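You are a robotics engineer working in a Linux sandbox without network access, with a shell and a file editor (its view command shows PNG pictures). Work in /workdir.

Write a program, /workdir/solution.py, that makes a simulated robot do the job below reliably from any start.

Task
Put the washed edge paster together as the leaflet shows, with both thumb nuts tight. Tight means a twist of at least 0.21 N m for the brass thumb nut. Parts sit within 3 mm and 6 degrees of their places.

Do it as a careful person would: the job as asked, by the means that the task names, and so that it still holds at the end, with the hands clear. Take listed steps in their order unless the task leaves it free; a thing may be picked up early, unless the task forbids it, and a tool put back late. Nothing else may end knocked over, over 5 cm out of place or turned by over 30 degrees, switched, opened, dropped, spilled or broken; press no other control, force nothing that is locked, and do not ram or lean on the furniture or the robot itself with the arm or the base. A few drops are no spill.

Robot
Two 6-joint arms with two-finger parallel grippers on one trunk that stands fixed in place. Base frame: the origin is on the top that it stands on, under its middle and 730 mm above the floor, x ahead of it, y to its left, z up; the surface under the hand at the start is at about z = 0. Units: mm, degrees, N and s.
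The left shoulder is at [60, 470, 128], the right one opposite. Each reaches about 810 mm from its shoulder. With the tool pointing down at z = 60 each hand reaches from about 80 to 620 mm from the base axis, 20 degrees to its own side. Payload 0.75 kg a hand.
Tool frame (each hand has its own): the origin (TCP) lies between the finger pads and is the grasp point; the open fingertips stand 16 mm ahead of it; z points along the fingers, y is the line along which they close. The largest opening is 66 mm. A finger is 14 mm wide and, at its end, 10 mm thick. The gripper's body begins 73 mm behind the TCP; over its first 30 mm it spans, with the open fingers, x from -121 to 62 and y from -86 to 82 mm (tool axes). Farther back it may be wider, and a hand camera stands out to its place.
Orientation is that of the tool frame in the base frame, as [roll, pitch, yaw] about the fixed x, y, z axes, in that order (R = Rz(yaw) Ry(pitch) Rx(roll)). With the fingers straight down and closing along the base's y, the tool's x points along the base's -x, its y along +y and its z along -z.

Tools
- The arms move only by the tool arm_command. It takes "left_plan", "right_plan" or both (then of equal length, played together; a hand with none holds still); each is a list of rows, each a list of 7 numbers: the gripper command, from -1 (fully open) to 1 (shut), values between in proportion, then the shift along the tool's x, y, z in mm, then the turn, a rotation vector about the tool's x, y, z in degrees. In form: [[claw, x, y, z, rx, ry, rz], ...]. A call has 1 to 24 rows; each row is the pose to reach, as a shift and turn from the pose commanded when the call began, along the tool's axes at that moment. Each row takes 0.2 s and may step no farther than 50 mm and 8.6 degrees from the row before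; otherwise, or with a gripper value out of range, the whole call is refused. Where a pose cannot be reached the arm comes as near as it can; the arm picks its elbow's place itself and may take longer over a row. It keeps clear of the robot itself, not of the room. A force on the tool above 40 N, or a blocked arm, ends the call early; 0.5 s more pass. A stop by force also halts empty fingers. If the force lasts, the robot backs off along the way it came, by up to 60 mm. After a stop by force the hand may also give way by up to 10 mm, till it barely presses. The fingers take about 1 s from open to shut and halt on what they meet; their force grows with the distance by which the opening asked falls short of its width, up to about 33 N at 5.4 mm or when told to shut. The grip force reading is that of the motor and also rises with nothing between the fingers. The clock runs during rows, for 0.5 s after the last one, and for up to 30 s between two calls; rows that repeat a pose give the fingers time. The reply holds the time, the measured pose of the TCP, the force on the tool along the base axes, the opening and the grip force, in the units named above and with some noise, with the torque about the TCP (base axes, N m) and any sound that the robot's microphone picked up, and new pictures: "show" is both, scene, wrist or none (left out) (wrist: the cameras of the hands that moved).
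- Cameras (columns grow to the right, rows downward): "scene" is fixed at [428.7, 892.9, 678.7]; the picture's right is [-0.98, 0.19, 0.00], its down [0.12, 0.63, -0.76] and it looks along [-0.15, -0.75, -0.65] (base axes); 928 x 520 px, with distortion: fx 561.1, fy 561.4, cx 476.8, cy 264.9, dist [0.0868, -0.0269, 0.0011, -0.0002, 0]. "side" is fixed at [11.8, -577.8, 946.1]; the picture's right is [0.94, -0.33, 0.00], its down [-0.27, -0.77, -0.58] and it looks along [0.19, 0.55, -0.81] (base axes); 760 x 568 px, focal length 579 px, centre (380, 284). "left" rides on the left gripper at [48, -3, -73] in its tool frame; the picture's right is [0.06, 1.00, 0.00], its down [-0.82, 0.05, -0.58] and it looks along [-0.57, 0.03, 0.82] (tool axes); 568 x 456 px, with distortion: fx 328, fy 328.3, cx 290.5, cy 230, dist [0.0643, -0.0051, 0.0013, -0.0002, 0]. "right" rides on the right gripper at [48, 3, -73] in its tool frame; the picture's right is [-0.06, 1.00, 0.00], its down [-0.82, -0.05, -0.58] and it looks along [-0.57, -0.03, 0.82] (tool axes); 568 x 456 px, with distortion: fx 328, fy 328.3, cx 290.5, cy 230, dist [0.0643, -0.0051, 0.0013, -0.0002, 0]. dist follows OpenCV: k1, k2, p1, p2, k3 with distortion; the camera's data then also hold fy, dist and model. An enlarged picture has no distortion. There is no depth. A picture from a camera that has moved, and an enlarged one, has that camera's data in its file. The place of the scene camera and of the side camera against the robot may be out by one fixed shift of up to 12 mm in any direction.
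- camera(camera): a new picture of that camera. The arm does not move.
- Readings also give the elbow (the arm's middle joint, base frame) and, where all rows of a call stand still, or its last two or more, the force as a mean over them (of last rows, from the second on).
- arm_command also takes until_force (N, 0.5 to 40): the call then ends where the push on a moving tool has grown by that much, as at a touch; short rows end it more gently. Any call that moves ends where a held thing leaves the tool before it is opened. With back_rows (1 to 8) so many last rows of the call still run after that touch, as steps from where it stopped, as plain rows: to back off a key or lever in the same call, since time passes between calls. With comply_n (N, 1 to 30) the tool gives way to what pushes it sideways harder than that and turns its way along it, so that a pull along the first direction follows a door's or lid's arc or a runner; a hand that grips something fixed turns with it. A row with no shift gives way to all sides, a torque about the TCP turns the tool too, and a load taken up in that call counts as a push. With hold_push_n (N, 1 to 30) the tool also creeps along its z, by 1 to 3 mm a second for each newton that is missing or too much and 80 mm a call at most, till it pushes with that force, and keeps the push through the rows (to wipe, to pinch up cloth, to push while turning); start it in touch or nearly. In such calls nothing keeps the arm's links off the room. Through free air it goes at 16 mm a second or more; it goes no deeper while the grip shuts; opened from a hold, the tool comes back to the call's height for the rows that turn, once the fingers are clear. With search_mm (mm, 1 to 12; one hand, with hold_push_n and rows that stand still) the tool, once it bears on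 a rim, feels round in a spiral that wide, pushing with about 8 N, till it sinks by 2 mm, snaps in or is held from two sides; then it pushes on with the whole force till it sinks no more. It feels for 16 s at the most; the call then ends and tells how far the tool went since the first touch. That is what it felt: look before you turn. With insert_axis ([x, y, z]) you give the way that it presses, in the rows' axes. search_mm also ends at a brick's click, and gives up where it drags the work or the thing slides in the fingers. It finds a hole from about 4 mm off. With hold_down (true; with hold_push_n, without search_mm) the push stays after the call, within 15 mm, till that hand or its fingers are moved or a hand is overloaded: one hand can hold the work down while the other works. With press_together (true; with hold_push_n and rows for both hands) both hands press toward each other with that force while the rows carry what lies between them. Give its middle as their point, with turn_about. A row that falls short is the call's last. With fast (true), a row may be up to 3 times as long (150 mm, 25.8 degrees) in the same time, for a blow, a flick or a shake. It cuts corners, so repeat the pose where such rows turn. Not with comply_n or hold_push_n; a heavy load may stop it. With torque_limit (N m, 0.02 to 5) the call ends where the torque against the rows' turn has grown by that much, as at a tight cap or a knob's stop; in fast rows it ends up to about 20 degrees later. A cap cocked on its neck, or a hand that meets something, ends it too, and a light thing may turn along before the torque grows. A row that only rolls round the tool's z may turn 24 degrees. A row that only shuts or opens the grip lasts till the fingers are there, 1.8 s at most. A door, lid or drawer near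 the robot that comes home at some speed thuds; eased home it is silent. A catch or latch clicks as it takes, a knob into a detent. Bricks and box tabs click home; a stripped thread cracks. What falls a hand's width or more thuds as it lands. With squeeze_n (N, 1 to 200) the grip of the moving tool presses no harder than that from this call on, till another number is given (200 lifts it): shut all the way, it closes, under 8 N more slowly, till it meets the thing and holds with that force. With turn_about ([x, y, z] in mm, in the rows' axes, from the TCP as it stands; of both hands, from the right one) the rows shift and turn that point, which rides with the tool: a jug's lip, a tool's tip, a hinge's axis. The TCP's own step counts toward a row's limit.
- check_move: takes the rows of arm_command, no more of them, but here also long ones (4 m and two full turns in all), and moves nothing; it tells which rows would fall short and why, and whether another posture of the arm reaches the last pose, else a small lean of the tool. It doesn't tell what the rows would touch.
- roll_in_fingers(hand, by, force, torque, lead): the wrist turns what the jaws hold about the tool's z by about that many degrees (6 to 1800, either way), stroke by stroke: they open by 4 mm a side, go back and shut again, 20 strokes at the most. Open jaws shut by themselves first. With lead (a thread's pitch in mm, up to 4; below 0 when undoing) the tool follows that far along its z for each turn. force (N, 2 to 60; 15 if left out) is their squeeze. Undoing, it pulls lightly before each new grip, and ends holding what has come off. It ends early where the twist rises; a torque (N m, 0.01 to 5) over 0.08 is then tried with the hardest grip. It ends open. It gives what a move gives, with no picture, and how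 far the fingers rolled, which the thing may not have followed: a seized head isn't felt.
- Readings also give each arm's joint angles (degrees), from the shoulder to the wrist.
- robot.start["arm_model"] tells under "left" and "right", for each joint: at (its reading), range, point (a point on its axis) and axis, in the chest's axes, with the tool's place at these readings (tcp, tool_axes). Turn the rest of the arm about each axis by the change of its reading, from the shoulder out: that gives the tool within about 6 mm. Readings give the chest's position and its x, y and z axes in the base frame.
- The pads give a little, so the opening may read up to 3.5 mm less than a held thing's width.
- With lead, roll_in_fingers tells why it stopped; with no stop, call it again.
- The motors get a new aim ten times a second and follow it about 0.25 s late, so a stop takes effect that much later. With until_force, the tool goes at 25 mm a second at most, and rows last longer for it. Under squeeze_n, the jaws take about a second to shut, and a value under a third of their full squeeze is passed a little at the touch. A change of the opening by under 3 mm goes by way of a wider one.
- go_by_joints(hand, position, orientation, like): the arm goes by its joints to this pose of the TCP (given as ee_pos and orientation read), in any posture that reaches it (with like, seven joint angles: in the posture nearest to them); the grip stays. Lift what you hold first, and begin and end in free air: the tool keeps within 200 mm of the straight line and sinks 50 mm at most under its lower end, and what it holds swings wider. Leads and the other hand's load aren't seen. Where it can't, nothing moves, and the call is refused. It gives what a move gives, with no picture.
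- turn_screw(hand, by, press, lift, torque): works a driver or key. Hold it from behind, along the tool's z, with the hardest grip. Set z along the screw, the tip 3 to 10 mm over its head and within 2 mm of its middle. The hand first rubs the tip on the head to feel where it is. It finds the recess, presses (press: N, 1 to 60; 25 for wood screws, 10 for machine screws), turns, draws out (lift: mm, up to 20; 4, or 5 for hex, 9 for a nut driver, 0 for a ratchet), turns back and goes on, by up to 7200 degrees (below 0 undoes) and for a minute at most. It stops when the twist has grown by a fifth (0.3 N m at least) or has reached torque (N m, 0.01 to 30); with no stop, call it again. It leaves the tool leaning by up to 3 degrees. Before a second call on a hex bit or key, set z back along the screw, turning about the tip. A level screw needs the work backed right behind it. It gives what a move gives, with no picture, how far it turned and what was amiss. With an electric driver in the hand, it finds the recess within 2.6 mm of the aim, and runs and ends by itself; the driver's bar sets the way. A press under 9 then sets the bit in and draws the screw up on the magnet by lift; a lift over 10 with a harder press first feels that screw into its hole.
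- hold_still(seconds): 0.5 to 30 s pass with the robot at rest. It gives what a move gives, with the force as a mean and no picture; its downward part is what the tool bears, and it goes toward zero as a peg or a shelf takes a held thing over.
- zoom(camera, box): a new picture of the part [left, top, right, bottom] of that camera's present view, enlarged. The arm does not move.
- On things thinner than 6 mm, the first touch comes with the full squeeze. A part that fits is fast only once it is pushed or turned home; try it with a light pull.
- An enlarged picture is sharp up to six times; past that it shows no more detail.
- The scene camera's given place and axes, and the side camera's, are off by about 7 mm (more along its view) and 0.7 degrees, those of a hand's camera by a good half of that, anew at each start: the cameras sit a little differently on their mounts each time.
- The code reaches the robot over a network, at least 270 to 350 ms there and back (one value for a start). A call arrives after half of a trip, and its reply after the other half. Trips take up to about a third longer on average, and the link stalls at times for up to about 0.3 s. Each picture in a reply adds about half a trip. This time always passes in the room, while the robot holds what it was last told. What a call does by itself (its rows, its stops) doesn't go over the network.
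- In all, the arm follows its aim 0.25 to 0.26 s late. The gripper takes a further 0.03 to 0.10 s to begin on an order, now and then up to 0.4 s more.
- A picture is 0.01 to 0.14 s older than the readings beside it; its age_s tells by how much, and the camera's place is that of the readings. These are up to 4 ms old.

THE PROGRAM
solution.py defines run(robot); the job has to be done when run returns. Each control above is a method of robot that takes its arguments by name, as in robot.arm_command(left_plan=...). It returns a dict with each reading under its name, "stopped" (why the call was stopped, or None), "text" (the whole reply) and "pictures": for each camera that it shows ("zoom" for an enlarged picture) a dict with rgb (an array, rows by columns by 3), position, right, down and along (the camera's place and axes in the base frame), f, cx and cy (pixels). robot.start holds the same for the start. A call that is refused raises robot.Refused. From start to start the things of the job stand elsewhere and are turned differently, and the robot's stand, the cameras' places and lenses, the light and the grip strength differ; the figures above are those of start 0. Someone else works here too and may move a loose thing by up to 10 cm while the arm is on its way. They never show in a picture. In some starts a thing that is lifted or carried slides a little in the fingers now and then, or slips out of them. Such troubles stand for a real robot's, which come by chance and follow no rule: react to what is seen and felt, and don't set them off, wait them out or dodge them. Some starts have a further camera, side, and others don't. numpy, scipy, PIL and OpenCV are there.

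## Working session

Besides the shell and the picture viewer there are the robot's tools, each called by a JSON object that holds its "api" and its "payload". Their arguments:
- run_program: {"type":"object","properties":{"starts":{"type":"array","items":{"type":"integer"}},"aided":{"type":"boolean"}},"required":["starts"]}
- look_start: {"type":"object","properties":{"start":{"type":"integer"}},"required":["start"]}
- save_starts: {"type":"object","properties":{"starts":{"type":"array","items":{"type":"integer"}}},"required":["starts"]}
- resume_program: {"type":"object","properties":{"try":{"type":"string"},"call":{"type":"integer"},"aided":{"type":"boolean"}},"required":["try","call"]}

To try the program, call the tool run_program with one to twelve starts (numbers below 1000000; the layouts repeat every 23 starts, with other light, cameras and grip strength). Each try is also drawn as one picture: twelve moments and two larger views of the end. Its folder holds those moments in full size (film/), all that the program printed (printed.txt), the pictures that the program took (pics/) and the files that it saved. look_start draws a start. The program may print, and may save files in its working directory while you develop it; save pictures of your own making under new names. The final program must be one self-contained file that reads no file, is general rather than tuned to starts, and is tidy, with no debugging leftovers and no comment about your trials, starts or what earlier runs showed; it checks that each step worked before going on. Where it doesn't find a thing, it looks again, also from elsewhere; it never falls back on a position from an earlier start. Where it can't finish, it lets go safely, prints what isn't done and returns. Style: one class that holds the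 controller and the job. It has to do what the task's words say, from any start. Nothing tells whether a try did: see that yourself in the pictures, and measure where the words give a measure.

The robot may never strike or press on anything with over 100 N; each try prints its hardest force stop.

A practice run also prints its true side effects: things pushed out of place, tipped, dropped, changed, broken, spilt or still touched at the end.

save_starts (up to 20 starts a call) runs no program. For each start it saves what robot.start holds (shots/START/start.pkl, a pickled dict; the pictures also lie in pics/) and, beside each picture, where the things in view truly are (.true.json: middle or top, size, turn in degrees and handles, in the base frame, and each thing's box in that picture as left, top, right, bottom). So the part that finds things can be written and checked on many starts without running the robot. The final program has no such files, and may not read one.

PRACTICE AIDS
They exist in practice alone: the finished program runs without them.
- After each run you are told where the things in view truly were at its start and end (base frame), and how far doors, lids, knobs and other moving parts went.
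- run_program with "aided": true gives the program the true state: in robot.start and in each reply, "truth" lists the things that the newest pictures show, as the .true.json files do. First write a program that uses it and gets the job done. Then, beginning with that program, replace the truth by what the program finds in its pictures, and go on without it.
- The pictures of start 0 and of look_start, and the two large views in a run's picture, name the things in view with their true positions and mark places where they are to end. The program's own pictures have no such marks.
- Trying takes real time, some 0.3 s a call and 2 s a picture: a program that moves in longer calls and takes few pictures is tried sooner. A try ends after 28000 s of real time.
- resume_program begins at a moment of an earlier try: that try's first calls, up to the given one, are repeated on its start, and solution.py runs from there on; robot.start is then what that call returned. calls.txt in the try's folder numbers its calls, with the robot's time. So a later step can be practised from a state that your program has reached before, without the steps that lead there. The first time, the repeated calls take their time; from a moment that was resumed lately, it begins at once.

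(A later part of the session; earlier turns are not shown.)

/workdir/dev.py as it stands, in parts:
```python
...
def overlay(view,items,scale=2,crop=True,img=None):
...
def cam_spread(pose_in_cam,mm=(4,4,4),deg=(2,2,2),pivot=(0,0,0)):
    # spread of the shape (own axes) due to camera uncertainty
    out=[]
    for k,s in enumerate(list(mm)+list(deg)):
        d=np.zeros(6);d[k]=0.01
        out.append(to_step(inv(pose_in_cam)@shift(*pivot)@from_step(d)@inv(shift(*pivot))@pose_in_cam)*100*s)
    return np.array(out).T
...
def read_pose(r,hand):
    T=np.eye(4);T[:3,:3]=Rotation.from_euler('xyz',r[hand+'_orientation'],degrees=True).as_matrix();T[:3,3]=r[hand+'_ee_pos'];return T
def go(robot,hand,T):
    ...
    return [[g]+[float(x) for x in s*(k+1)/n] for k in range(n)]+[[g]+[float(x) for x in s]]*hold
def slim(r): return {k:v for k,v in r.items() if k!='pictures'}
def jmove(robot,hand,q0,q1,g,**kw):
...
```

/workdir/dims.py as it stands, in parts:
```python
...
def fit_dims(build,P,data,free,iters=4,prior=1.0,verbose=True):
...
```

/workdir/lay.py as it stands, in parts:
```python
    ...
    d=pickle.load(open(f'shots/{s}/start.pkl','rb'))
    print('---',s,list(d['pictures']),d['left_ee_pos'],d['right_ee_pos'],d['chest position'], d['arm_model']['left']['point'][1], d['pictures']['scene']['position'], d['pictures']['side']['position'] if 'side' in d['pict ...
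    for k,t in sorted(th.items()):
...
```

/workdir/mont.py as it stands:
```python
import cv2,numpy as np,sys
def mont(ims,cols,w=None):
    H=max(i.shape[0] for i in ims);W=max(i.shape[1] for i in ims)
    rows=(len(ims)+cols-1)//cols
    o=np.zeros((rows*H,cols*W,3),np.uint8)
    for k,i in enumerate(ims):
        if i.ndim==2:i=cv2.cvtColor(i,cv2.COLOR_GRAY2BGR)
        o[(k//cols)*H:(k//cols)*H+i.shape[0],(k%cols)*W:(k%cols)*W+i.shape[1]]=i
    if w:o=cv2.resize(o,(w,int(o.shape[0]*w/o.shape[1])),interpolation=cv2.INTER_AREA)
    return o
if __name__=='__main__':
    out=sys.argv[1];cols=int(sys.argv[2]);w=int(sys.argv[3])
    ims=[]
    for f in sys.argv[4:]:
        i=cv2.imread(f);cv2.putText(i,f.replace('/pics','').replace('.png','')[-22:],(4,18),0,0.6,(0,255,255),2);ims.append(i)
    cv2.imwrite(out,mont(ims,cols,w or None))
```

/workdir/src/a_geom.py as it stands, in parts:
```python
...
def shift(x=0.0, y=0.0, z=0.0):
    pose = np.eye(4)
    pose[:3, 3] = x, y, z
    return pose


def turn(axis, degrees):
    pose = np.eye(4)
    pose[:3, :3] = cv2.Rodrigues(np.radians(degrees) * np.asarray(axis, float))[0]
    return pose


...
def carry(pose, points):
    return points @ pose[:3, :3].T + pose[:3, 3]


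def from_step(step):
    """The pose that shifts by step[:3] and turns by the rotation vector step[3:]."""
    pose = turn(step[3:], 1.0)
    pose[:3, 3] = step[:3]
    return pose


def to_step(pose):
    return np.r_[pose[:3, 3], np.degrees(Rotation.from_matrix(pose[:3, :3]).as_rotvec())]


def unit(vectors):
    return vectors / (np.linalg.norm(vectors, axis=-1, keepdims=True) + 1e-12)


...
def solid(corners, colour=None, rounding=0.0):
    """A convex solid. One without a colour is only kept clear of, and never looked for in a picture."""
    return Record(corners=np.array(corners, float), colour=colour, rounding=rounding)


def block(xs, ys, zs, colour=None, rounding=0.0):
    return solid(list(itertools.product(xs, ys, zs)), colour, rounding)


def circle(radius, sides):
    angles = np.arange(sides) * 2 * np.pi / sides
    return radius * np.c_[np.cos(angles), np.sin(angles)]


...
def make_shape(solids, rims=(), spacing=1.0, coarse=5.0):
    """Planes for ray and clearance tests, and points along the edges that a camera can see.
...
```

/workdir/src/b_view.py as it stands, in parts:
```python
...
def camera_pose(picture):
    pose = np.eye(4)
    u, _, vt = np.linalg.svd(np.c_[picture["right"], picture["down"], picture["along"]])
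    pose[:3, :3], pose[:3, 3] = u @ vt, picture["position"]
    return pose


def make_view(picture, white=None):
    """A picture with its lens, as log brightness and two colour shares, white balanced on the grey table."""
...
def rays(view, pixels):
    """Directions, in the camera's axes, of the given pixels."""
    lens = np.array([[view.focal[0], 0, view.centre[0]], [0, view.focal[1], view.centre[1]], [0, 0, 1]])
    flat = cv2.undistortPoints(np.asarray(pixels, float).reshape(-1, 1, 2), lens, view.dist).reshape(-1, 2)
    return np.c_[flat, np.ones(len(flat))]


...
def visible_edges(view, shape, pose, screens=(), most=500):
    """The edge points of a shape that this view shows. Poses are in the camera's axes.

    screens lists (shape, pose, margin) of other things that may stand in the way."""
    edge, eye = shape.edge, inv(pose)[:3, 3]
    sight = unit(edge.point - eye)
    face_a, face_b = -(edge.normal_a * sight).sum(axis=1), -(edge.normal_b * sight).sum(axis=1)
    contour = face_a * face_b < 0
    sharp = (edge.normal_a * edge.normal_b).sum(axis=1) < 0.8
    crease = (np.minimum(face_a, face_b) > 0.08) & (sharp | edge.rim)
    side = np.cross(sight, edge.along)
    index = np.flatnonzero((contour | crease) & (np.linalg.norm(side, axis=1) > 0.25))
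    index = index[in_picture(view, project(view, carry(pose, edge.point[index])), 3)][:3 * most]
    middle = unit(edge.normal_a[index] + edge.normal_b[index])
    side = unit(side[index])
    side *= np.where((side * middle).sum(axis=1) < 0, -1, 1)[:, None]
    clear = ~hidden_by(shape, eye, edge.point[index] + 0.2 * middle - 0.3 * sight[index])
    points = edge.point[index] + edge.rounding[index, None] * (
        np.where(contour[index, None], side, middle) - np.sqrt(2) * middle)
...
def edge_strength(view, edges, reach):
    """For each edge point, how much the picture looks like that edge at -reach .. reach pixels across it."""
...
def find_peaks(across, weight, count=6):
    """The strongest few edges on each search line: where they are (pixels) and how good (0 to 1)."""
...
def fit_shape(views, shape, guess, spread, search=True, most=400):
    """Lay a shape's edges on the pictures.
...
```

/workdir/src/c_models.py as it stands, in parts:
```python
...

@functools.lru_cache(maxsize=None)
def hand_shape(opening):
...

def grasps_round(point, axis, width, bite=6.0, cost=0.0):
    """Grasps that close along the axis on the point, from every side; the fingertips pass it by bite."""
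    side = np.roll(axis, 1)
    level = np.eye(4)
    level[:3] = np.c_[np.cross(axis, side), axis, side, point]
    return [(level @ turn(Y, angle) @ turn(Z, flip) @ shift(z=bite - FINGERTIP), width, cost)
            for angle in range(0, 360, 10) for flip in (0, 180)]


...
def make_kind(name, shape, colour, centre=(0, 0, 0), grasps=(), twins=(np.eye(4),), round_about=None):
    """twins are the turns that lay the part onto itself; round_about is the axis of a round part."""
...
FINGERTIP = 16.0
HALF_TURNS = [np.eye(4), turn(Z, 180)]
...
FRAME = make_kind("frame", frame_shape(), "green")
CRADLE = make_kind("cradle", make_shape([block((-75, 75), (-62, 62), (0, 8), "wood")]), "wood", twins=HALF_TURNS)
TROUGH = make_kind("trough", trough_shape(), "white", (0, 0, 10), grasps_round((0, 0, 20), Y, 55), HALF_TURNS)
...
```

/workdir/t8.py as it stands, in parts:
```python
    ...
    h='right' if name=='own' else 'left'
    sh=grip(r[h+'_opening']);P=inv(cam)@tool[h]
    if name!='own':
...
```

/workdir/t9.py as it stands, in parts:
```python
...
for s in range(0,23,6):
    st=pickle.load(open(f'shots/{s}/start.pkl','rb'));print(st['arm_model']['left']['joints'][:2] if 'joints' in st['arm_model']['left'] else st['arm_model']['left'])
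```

View /workdir/v/a.jpg

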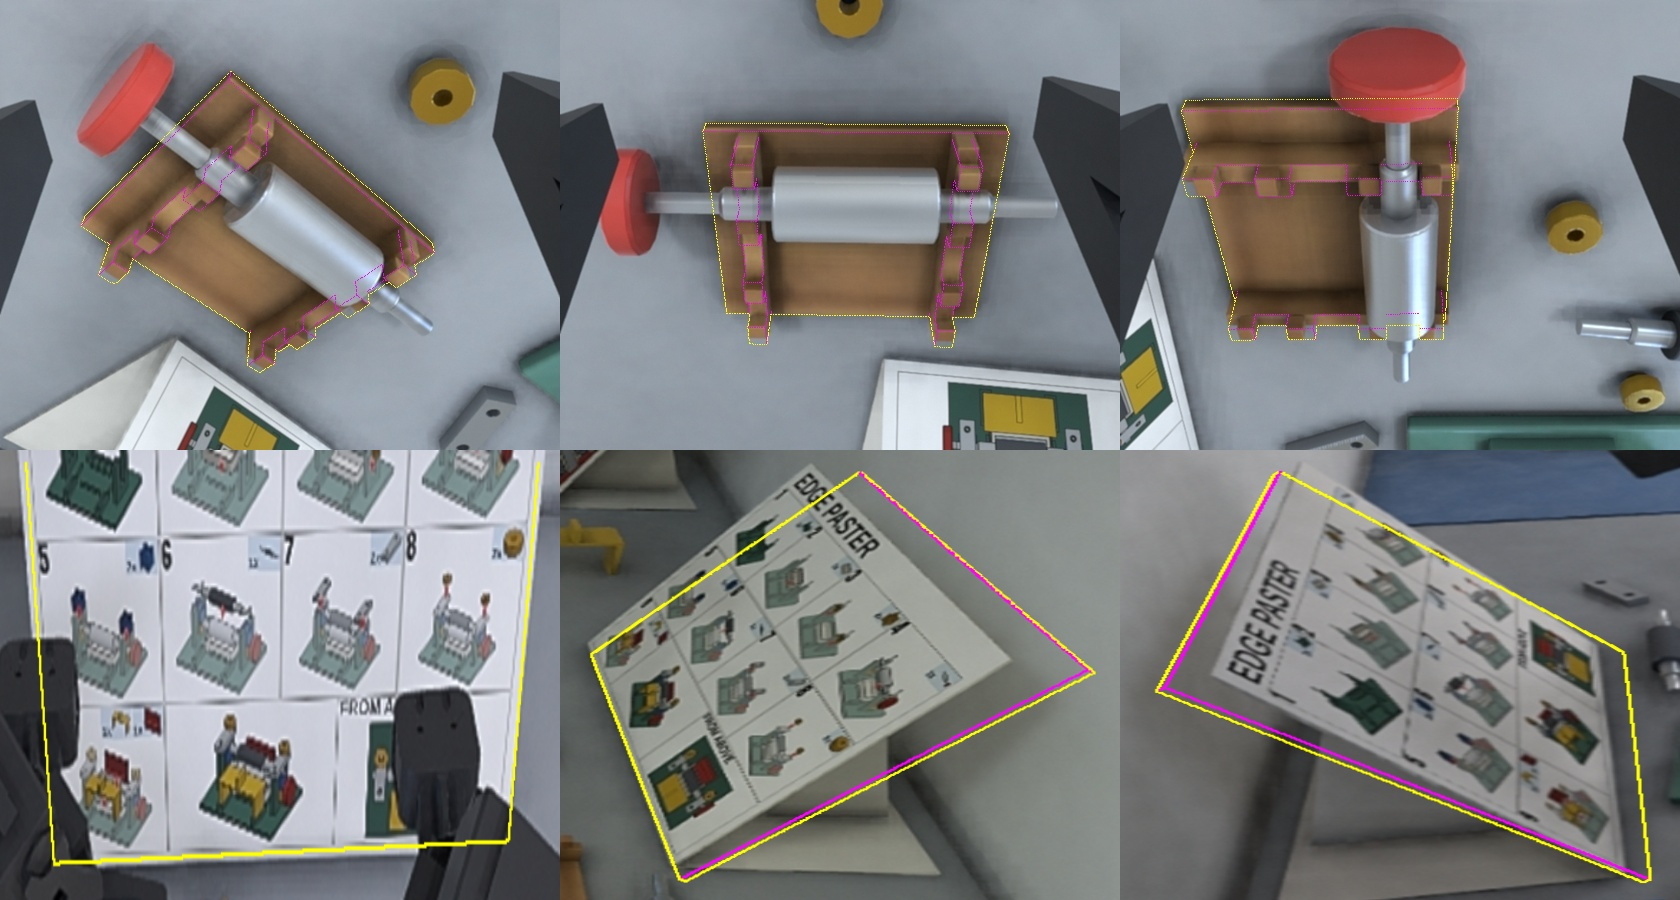

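```bash
cd /workdir && python3 - <<'EOF'
s=open('src/c_models.py').read()
a=s.index("@functools.lru_cache");b=s.index("def grasps_round")
s=s[:a]+'''def cradle_shape():
    parts = [block((-75, 75), (-62, 62), (0, 8.5), "wood", 0.3)]
    for xs in ((-57.5, -47.5), (47.5, 57.5)):
        parts.append(block(xs, (-59, 59), (8.49, 26), "wood"))
        parts += [block(xs, ys, (25.99, 36), "wood") for ys in ((-59, -46), (-27, -12), (12, 27), (46, 59))]
    return make_shape(parts, spacing=1.5)


def leaflet_shape():
    board = [(x, y, z) for x in (-210, 210) for y, z in ((-96.5, 3), (-93, 0), (46.5, 262), (43, 265))]
    return make_shape([solid(board, "white"), block((-175, 175), (-90, 96), (0, 4))], spacing=3.0, coarse=15.0)


@functools.lru_cache(maxsize=None)
def finger_shape(opening):
    """Both fingers in the tool's axes, opened by a whole number of millimetres."""
    wedge = ((FINGERTIP, 4.5, 0, 1.8), (-47, 28, 5.5, 26.5), (-59, 28, 6.5, 26.5), (-74, 22, 6.5, 26.5))
    return make_shape([solid([(end * x, side * (opening / 2 + y), z) for z, x, *ys in wedge for y in ys
                              for end in (-1, 1)]) for side in (-1, 1)])


@functools.lru_cache(maxsize=None)
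def hand_shape(opening):
    rail = [(a * x, b * y, z) for x, y in ((22, 80), (31, 15)) for a in (-1, 1) for b in (-1, 1) for z in (-74, -108)]
    housing = ((-121, -102), (-100, -89), (-28, -103), (-28, -125), (-118, -138))
    camera = ((52, -68), (30, -76), (30, -86), (53, -92), (64, -81))
    return make_shape(finger_shape(opening).solids + [
        solid(rail), solid([(x, y, z) for x, z in housing for y in (-23, 23)]),
        solid([(x, y, z) for x, z in camera for y in (-10, 10)]), block((-34, 34), (-42, 42), (-235, -108))],
        coarse=6.0)


'''+s[b:]
s=s.replace('''CRADLE = make_kind("cradle", make_shape([block((-75, 75), (-62, 62), (0, 8), "wood")]), "wood", twins=HALF_TURNS)''','''CRADLE = make_kind("cradle", cradle_shape(), "wood", twins=HALF_TURNS)
LEAFLET = make_kind("leaflet", leaflet_shape(), "white")''')
s+='''
PEDESTAL = make_shape([peg(0, 0, [(-128, 112), (-112, 112)], sides=8), peg(0, 0, [(-112, 76), (-45, 76)], sides=12),
                       peg(0, 0, [(-45, 62), (35, 55)], sides=12)], coarse=12.0)
UPPER_ARM = make_shape([block((-22, 22), (-22, 22), (30, 290)), block((-30, 85), (-48, 48), (270, 330))], coarse=12.0)
MAST = make_shape([peg(-10, 0, [(0, 52), (150, 45)], sides=12),
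                   solid([(x + a, b, z) for x, z in ((-10, 140), (-120, 600)) for a, b in circle(36, 8)])], coarse=12.0)
'''
open('src/c_models.py','w').write(s)
EOF
cat > src/d_arm.py <<'EOF'


# ---------------------------------------------------------------- the arms

LINKS = (((0, 0, 0), Z), ((0, 0, 0), Y), ((59.55, 0, 300), Y), ((0, 0, 300), Z), ((0, 0, 0), Y), ((0, 0, 0), Z))
HAND_LENGTH = 199.7
LOWEST = np.array([-150.0, -80.0, 24.0, -110.0, 15.0, -168.0])
HIGHEST = np.array([150.0, 68.5, 168.0, 110.0, 122.0, 168.0])
FRICTION = np.array([0.1, 0.75, 0.4, 0.17, 0.2, 0.17])
# How far each hidden error may be: the joints' zeros, the shoulder's pose, the camera's pose on its mount.
ERROR_SIZES = np.array([2.0, 1.0, 1.3, 3.0, 1.6, 2.6, 25, 25, 2, 0.3, 0.3, 0.1, 3, 3, 3, 0.35, 0.35, 0.35])


def link_poses(shoulder, joints):
    poses = [shoulder]
    for (offset, axis), angle in zip(LINKS, joints):
        link = turn(axis, angle)
        link[:3, 3] = offset
        poses.append(poses[-1] @ link)
    return poses[1:]


def tool_pose(shoulder, joints):
    return link_poses(shoulder, joints)[-1] @ shift(z=HAND_LENGTH)


def solve_joints(shoulder, tools):
    """The joint angles, elbow up, for any stack of tool poses. Out of reach, the elbow comes out straight."""
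    local = inv(shoulder) @ tools
    x, y, z = np.moveaxis(local[..., :3, 3] - HAND_LENGTH * local[..., :3, 2], -1, 0)
    upper, fore, crook = np.hypot(59.55, 300), 300.0, np.arctan2(59.55, 300)
    bend = np.arccos(np.clip((x * x + y * y + z * z - upper ** 2 - fore ** 2) / (2 * upper * fore), -1, 1))
    waist = np.arctan2(y, x)
    lift = np.arctan2(np.hypot(x, y), z) - np.arctan2(fore * np.sin(bend), upper + fore * np.cos(bend))
    cos, sin = np.cos([waist, lift + bend])[..., None], np.sin([waist, lift + bend])[..., None]
    outward = cos[0] * local[..., 0, :3] + sin[0] * local[..., 1, :3]
    row_x = cos[1] * outward - sin[1] * local[..., 2, :3]
    row_y = cos[0] * local[..., 1, :3] - sin[0] * local[..., 0, :3]
    row_z = sin[1] * outward + cos[1] * local[..., 2, :3]
    return np.degrees(np.stack([waist, lift - crook, bend + crook, np.arctan2(row_y[..., 2], row_x[..., 2]),
                                np.arccos(np.clip(row_z[..., 2], -1, 1)),
                                np.arctan2(row_z[..., 1], -row_z[..., 0])], axis=-1))


def read_tool(reply, hand):
    pose = shift(*reply[hand + "_ee_pos"])
    pose[:3, :3] = Rotation.from_euler("xyz", reply[hand + "_orientation"], degrees=True).as_matrix()
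    return pose


def gravity_sag(joints):
    """By how many degrees the soft joints hang below their aim."""
    upper, fore = np.sin(np.radians([joints[1] + 11, joints[1] + joints[2]]))
    return np.array([0, 0.62 * (upper + fore), 0.58 * fore, 0, 0, 0])


def make_arm(hand, start):
    """An arm as its readings have it (drawn_...) and as it truly stands (shoulder, zeros, mount)."""
    chest = shift(*start["chest position"]).round()
    shoulder = chest @ shift(*start["arm_model"][hand]["point"][1])
    tool = read_tool(start, hand)
    joints = solve_joints(shoulder, tool)
    arm = Record(hand=hand, drawn_shoulder=shoulder, drawn_mount=inv(tool) @ camera_pose(start["pictures"][hand]),
                 reading=joints, intent=joints, aim=joints - gravity_sag(joints), leaning=np.zeros(6),
                 claw=-1.0, opening=start[hand + "_opening"], load=None)
    return with_errors(arm, np.zeros(len(ERROR_SIZES)))


def with_errors(arm, errors):
    sizes = errors * ERROR_SIZES
    arm.errors, arm.zeros = errors, sizes[:6]
    arm.shoulder, arm.mount = arm.drawn_shoulder @ from_step(sizes[6:12]), arm.drawn_mount @ from_step(sizes[12:])
    return arm


def tool_at(arm, joints):
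    """Where the tool truly is at these joint readings."""
    return tool_pose(arm.shoulder, joints + arm.zeros)


def joints_for(arm, tools):
    return solve_joints(arm.shoulder, tools) - arm.zeros


def strain(arm, joints):
    """A cost that grows near the joints' limits and is infinite beyond them."""
    room = np.minimum(joints - LOWEST, HIGHEST - joints)
    room[..., 2] = np.minimum(room[..., 2], joints[..., 2] + arm.zeros[2] - LOWEST[2])
    cost = (np.exp(-np.maximum(room, 0) / (5, 2, 9, 25, 6, 5))).sum(axis=-1)
    return np.where(room.min(axis=-1) < 0, np.inf, cost)


def lean_into_reach(arm, tool, most=40.0):
    """Joints that bring the TCP there with the hand tipped toward the shoulder as little as may be, or None."""
    joints = joints_for(arm, tool)
    if np.isfinite(strain(arm, joints)):
        return joints
    x, y = unit(tool[:2, 3] - arm.shoulder[:2, 3])
    leans = Rotation.from_rotvec(np.radians(np.arange(0.1, most, 0.1))[:, None] * (y, -x, 0)).as_matrix()
    tools = np.repeat(tool[None], len(leans), axis=0)
    tools[:, :3, :3] = leans @ tool[:3, :3]
    joints = joints_for(arm, tools)
    within = np.flatnonzero(np.isfinite(strain(arm, joints)))
    return joints[within[0]] if len(within) else None


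def frame_in_camera(arm, errors, joints, frame):
    trial = with_errors(Record(**vars(arm)), errors)
    return inv(tool_at(trial, joints) @ trial.mount) @ frame


def error_effects(arm, joints, frame):
    """The step of the frame, as the camera sees it, for each of the arm's hidden errors (6 x errors)."""
    back = inv(frame_in_camera(arm, arm.errors, joints, frame))
    return np.array([to_step(back @ frame_in_camera(arm, arm.errors + nudge, joints, frame)) / 0.01
                     for nudge in 0.01 * np.eye(len(arm.errors))]).T


def fit_errors(arm, sightings, frame):
    """Find the hidden errors that explain all sightings of the frame. Gives their covariance."""
    floor = np.diag([0.4, 0.4, 0.5, 0.12, 0.12, 0.12]) ** 2
    for _ in range(3):
        stiffness, pull = np.eye(len(arm.errors)), -arm.errors
        for joints, seen, covariance in sightings:
            effects = error_effects(arm, joints, frame)
            miss = to_step(inv(frame_in_camera(arm, arm.errors, joints, frame)) @ seen)
            weight = np.linalg.inv(covariance + floor)
            stiffness, pull = stiffness + effects.T @ weight @ effects, pull + effects.T @ weight @ miss
        with_errors(arm, arm.errors + np.linalg.solve(stiffness, pull))
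    return np.linalg.inv(stiffness)
EOF
cat > t11.py <<'EOF'
exec(open('/workdir/dev.py').read())
cal=pickle.load(open('v/cal.pkl','rb'))
st=pickle.load(open('shots/1/start.pkl','rb'))
for s,data in cal.items():
  for hand in('left','right'):
    D=[d for d in data if d['hand']==hand and d['support']>.5]
    for n in (4,6,8):
        arm=make_arm(hand,st)
        arm.drawn_mount=inv(read_pose(D[0]['r'],hand))@D[0]['nom']
        Q=np.array([solve_joints(arm.drawn_shoulder,d['nom']@inv(arm.drawn_mount)) for d in D])
        ch=[0]
        while len(ch)<n: ch.append(int(np.argmax(np.min([np.linalg.norm((Q-Q[c])*(1,1,1,1,1,.3),axis=1) for c in ch],axis=0))))
        t=time.time();C=fit_errors(arm,[(Q[c],D[c]['pose'],D[c]['cov']) for c in ch],D[0]['T']);t=time.time()-t
        E=np.array([to_step(inv(frame_in_camera(arm,arm.errors,q,d['T']))@d['pose']) for q,d in zip(Q,D)])
        print(s,hand,n,np.sqrt((E**2).mean(0)),(arm.errors*ERROR_SIZES)[12:15],(np.sqrt(np.diag(C))*ERROR_SIZES)[12:15],round(t,2))
EOF
python3 t11.py
```

```text
1 left 4 [0.19 0.16 0.31 0.1  0.08 0.08] [-4.83 -1.44  0.77] [0.7  0.76 1.02] 0.15
1 left 6 [0.2  0.15 0.33 0.12 0.07 0.08] [-4.95 -1.51  0.62] [0.53 0.49 0.67] 0.21
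1 left 8 [0.17 0.14 0.32 0.11 0.07 0.08] [-4.93 -1.61  0.89] [0.49 0.45 0.61] 0.29
1 right 4 [0.3  0.37 0.35 0.16 0.23 0.09] [ 0.11 -1.28  4.09] [0.57 0.66 0.59] 0.16
1 right 6 [0.26 0.27 0.34 0.14 0.22 0.1 ] [ 0.27 -1.17  4.18] [0.49 0.49 0.47] 0.21
1 right 8 [0.28 0.26 0.36 0.14 0.2  0.09] [ 0.16 -0.96  4.14] [0.47 0.45 0.45] 0.28
7 left 4 [0.57 0.34 0.28 0.18 0.3  0.15] [ 0.16  4.24 -2.97] [0.62 0.72 1.03] 0.15
7 left 6 [0.68 0.43 0.35 0.15 0.21 0.17] [ 0.38  3.91 -2.83] [0.5  0.6  0.85] 0.23
7 left 8 [0.57 0.42 0.33 0.14 0.21 0.15] [ 0.43  3.97 -3.15] [0.46 0.5  0.67] 0.28
7 right 4 [0.25 0.18 0.54 0.14 0.15 0.07] [-0.76 -1.71 -4.92] [0.88 0.85 0.98] 0.15
7 right 6 [0.21 0.18 0.43 0.14 0.15 0.07] [-0.86 -1.59 -5.17] [0.66 0.59 0.61] 0.23
7 right 8 [0.22 0.19 0.38 0.14 0.15 0.06] [-0.94 -1.53 -5.1 ] [0.59 0.52 0.55] 0.29
22 left 4 [0.21 0.27 0.42 0.1  0.13 0.11] [ 1.07 -2.28 -0.4 ] [0.63 0.95 0.83] 0.14
22 left 6 [0.23 0.2  0.37 0.1  0.11 0.11] [ 1.12 -2.57 -0.28] [0.52 0.64 0.57] 0.23
22 left 8 [0.25 0.24 0.36 0.1  0.1  0.1 ] [ 1.27 -2.47 -0.43] [0.49 0.53 0.52] 0.29
22 right 4 [0.28 0.33 0.84 0.3  0.23 0.19] [-2.38 -3.   -2.99] [0.8  0.76 0.91] 0.14
22 right 6 [0.25 0.29 0.73 0.32 0.23 0.19] [-2.47 -3.26 -3.32] [0.71 0.66 0.7 ] 0.22
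22 right 8 [0.3  0.21 0.78 0.3  0.23 0.18] [-2.33 -3.07 -3.3 ] [0.58 0.56 0.64] 0.29
```

```bash
cd /workdir && python3 - <<'EOF'
s=open('src/b_view.py').read()
s=s.replace("& (sharp | edge.rim)\n","& (sharp | edge.rim) & (edge.colour != \"black\")\n")
open('src/b_view.py','w').write(s)
EOF
cat > t12.py <<'EOF'
exec(open('/workdir/dims.py').read())
def fb(P,op=66):
    S=[]
    for s in(-1,1):
        h=op/2
        S.append(solid([(P['a0'],s*(h+P['g']),P['z']),(P['a0'],s*(h+P['g']+P['t']),P['z']),(P['b0'],s*(h+P['g']),P['z']),(P['b0'],s*(h+P['g']+P['t']),P['z']),
          (P['a1'],s*(h+P['g1']),-30),(P['a1'],s*(h+P['t1']),-30),(P['b1'],s*(h+P['g1']),-30),(P['b1'],s*(h+P['t1']),-30)],'black'))
    sh=make_shape(S,spacing=.5);k=sh.edge.point[:,2]>-29;sh.edge=Record(**{a:b[k] for a,b in vars(sh.edge).items()});return sh
P=dict(a0=4.5,b0=-4.5,g=.5,t=1.8,z=16,a1=21,b1=-21,g1=4.5,t1=18)
data=[]
for s in range(23):
    st=pickle.load(open(f'shots/{s}/start.pkl','rb'))
    for h in('left','right'):
        v=make_view(st['pictures'][h]);g=inv(v.pose)@read_tool(st,h);data.append(dict(view=v,g=g,pose=g,screens=[],s=(s,h),op=st[h+'_opening']))
for it in range(3):
    sh=fb(P)
    for d in data:
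        f=fit_shape([(d['view'],np.eye(4),[])],sh,d['g'],cam_spread(d['g'],(3,3,3),(.35,)*3));d['pose']=f.pose;d['support']=f.support
    E=np.array([to_step(inv(d['g'])@d['pose']) for d in data]);print(E.mean(0),E.std(0),np.round(np.sort([d['support'] for d in data])[[0,3,10,23]],2))
    if it==2:break
    sub=[dict(d) for d in data[::3]]
    P=fit_dims(fb,P,sub,['a1','t1','b0','t','a0'],3,3.0)
print(P)
ims=[overlay(d['view'],[(sh,d['pose'],[])],1.5,False)[200:680] for d in (data[2],data[3],data[15],data[44])]
cv2.imwrite('v/a.jpg',np.vstack([np.hstack(ims[:2]),np.hstack(ims[2:])]))
for d in data:
    if d['s'][0] in(1,7,22):print(d['s'],to_step(d['g']@inv(d['pose'])))
EOF
python3 t12.py
```

```text
[ 1.93  0.12  2.   -0.01 -0.45  0.02] [3.04 2.78 3.16 0.17 0.13 0.2 ] [0.54 0.56 0.61 0.64]
rms mm [0.22 0.21 0.22 0.21 0.22 0.22 0.18 0.17 0.18 0.15 0.22 0.23 0.22 0.22 0.2  0.21] support [0.46 0.65 0.47 0.46 0.63 0.54 0.78 0.75 0.77 0.44 0.52 0.6  0.45 0.54 0.69 0.58]
a1=17.99(0.68), t1=18.83(2.16), b0=-3.89(1.14), t=-1.28(0.38), a0=5.15(1.03)
[ 2.5   0.09 -1.24 -0.    0.76 -0.02] [2.93 2.7  3.46 0.17 0.15 0.21] [0.56 0.69 0.73 0.75]
rms mm [0.04 0.05 0.05 0.05 0.04 0.06 0.05 0.03 0.04 0.08 0.05 0.06 0.04 0.07 0.02 0.05] support [0.98 0.96 0.97 0.97 0.98 0.97 0.97 0.96 0.96 0.96 0.96 0.96 0.99 0.91 0.99 0.96]
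a1=16.65(0.46), t1=20.32(1.40), b0=-3.04(0.97), t=-1.75(0.22), a0=6.47(0.88)
[ 2.41  0.03 -2.65 -0.    0.75 -0.05] [2.95 2.53 3.24 0.24 0.17 0.33] [0.72 0.93 0.96 0.97]
{'a0': 6.471127886796841, 'b0': -3.039628508835015, 'g': 0.5, 't': -1.747684936578645, 'z': 16, 'a1': 16.654011998769636, 'b1': -21, 'g1': 4.5, 't1': 20.316039893286106}
(1, 'left') [-5.12 -1.59  6.41 -0.81  0.12  0.17]
(1, 'right') [ 0.68 -1.07  9.93 -0.83 -0.32  0.04]
(7, 'left') [ 0.75  4.25  1.14 -0.76  0.15 -0.18]
(7, 'right') [-0.37 -2.17  0.52 -1.22 -0.33  0.15]
(22, 'left') [-0.88 -3.28  3.81 -0.7  -0.03 -0.2 ]
(22, 'right') [-2.9  -4.45  1.63 -0.79 -0.16  0.34]
```

View /workdir/v/a.jpg

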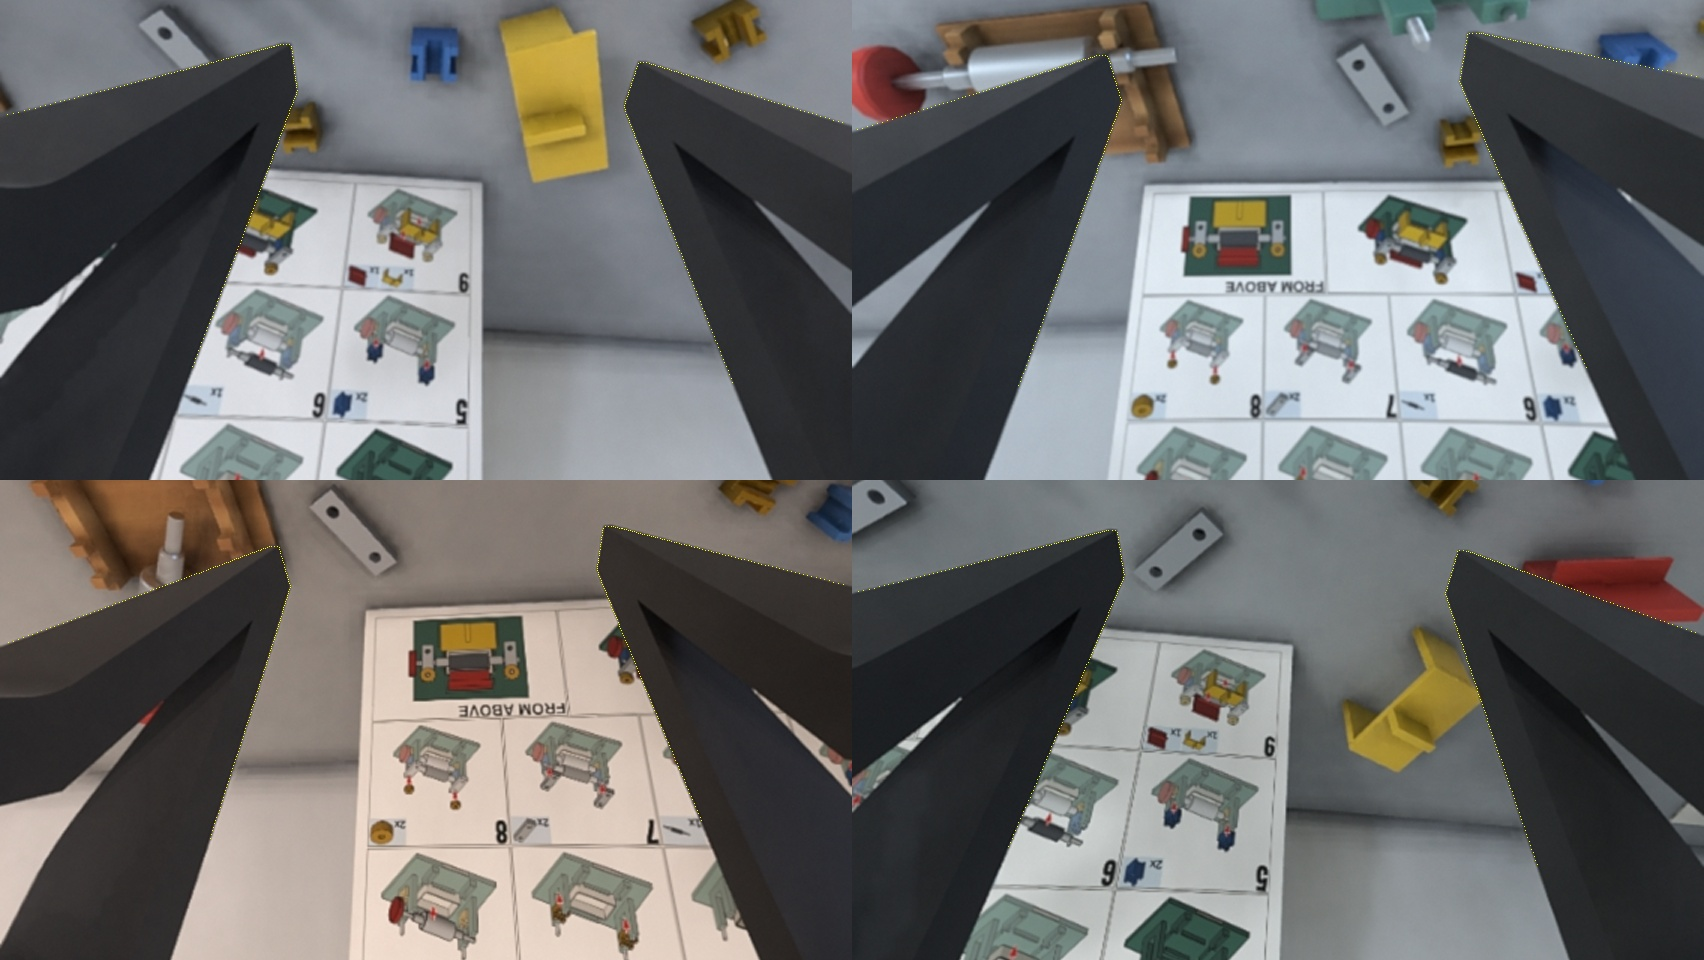

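```bash
cd /workdir && cat >> t12.py <<'EOF'
from scipy.optimize import least_squares
def pts(p,s):
    a0,b0,g,g0,a1,g1,b1,t1=p;h=33
    return np.array([(b1,s*(h+t1),-30),(b0,s*(h+g0),16),(a0,s*(h+g),16),(a1,s*(h+g1),-30)])
old=[P['a0'],P['b0'],P['g']+P['t'],P['g']+P['t'],P['a1'],P['g1'],P['b1'],P['t1']]
obs=[]
for d in data:
    if d['support']<.9: continue
    v=d['view'];e=visible_edges(v,sh,d['pose'],[],400);place,good=find_peaks(*edge_strength(v,e,3),count=1)
    k=(good[:,0]>.5)&(np.abs(place[:,0])<1)
    px=(e.pixel+place*e.normal)[k];side=np.sign(e.point[k,1]);pt=e.point[k]
    seg=np.where(pt[:,2]>15.9,1,np.where(pt[:,0]>0,2,0))
    obs.append((d,unit(rays(v,px)),side,seg))
prior=np.array([4.5,-4.5,0.3,1,21,4.5,-21,18]);sg=np.array([1.5,1.5,1,1,4,1.5,4,4])
def res1(p,x,o):
    d,r,side,seg=o;T=from_step(x*np.array([3,3,3,.3,.3,.3]))@d['g'];out=np.zeros(len(r))
    for s in(-1,1):
        q=carry(T,pts(p,s));n=unit(np.cross(q[:-1],q[1:]))
        out[side==s]=(r[side==s]*n[seg[side==s]]).sum(1)*328
    return np.r_[out/1.0,x]
p=prior.copy();xs=np.zeros((len(obs),6))
for it in range(6):
    H=np.diag(1/sg**2);g=(prior-p)/sg**2;keep=[]
    for i,o in enumerate(obs):
        r=res1(p,xs[i],o);A=np.array([(res1(p+1e-3*e,xs[i],o)-r)/1e-3 for e in np.eye(8)]).T;B=np.array([(res1(p,xs[i]+1e-3*e,o)-r)/1e-3 for e in np.eye(6)]).T
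        K=np.linalg.solve(B.T@B,B.T);H=H+A.T@A-A.T@B@K@A;g=g-A.T@(r-B@K@r);keep.append((K,A,r))
    st=np.linalg.solve(H,g);p=p+st
    for i,(K,A,r) in enumerate(keep):xs[i]-=K@(r+A@st)
print(p,np.sqrt(np.diag(np.linalg.inv(H))),np.sqrt(np.mean([np.mean(k[2][:-6]**2) for k in keep])))
xs*=np.array([3,3,3,.3,.3,.3]);print(xs.mean(0),xs.std(0),np.abs(xs).max(0))
for o,x in zip(obs,xs):
    if o[0]['s'][0] in(1,7,22):print(o[0]['s'],-x)
EOF
python3 t12.py | tail -8
```

```text
[  7.76  -2.07   0.03  -0.53  18.06  16.68 -16.16   2.82] [0.44 0.46 0.16 0.16 0.47 0.58 0.63 0.27] 0.32259026640940686
[-0.07 -0.35 -0.47  0.    0.   -0.01] [2.25 1.93 3.78 0.2  0.23 0.27] [ 7.16  5.16 10.44  0.54  0.69  0.68]
(1, 'left') [-4.15 -0.54  3.48 -0.08 -0.4   0.  ]
(1, 'right') [ 0.35 -0.31  7.1  -0.23 -0.17  0.08]
(7, 'left') [ 1.06  5.16 -1.67 -0.14  0.02 -0.21]
(7, 'right') [-0.6  -0.86 -2.29 -0.38 -0.26  0.17]
(22, 'left') [-0.46 -2.07  0.94  0.13 -0.21 -0.22]
(22, 'right') [-2.92 -3.   -1.26  0.15 -0.23  0.31]
```

```bash
cd /workdir && sed -i 's/prior=np.array(\[4.5,-4.5,0.3,1,21,4.5,-21,18\]);sg=np.array(\[1.5,1.5,1,1,4,1.5,4,4\])/prior=np.array([4.5,-4.5,1.0,0.3,21,18,-21,4.5]);sg=np.array([1.5,1.5,1.5,1.5,4,4,4,2])/' t12.py && sed -i 's/k=(good\[:,0\]>.5)&(np.abs(place\[:,0\])<1)/k=(good[:,0]>.5)\&(np.abs(place[:,0])<1)\&(np.abs(e.point[:,2]-14)>1.9)/; s/np.r_\[out\/1.0,x\]/np.r_[out\/2.0,x]/' t12.py && python3 t12.py | tail -8
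```

```text
[  7.68  -2.19   0.12  -0.43  17.33  18.95 -17.09   3.33] [0.45 0.47 0.16 0.16 0.53 1.01 0.76 0.35] 0.16866437448911212
[-0.06 -0.46 -0.24  0.01  0.   -0.01] [2.34 2.05 3.78 0.13 0.15 0.25] [ 7.46  5.46 10.66  0.38  0.48  0.63]
(1, 'left') [-4.46 -0.46  3.3  -0.09 -0.25  0.06]
(1, 'right') [ 0.29 -0.    6.86 -0.11 -0.13  0.05]
(7, 'left') [ 1.04  5.46 -1.93 -0.07  0.03 -0.19]
(7, 'right') [-0.74 -0.7  -2.53 -0.32 -0.18  0.15]
(22, 'left') [-0.6  -2.09  0.73  0.06 -0.13 -0.2 ]
(22, 'right') [-3.08 -3.13 -1.47  0.02 -0.14  0.29]
```

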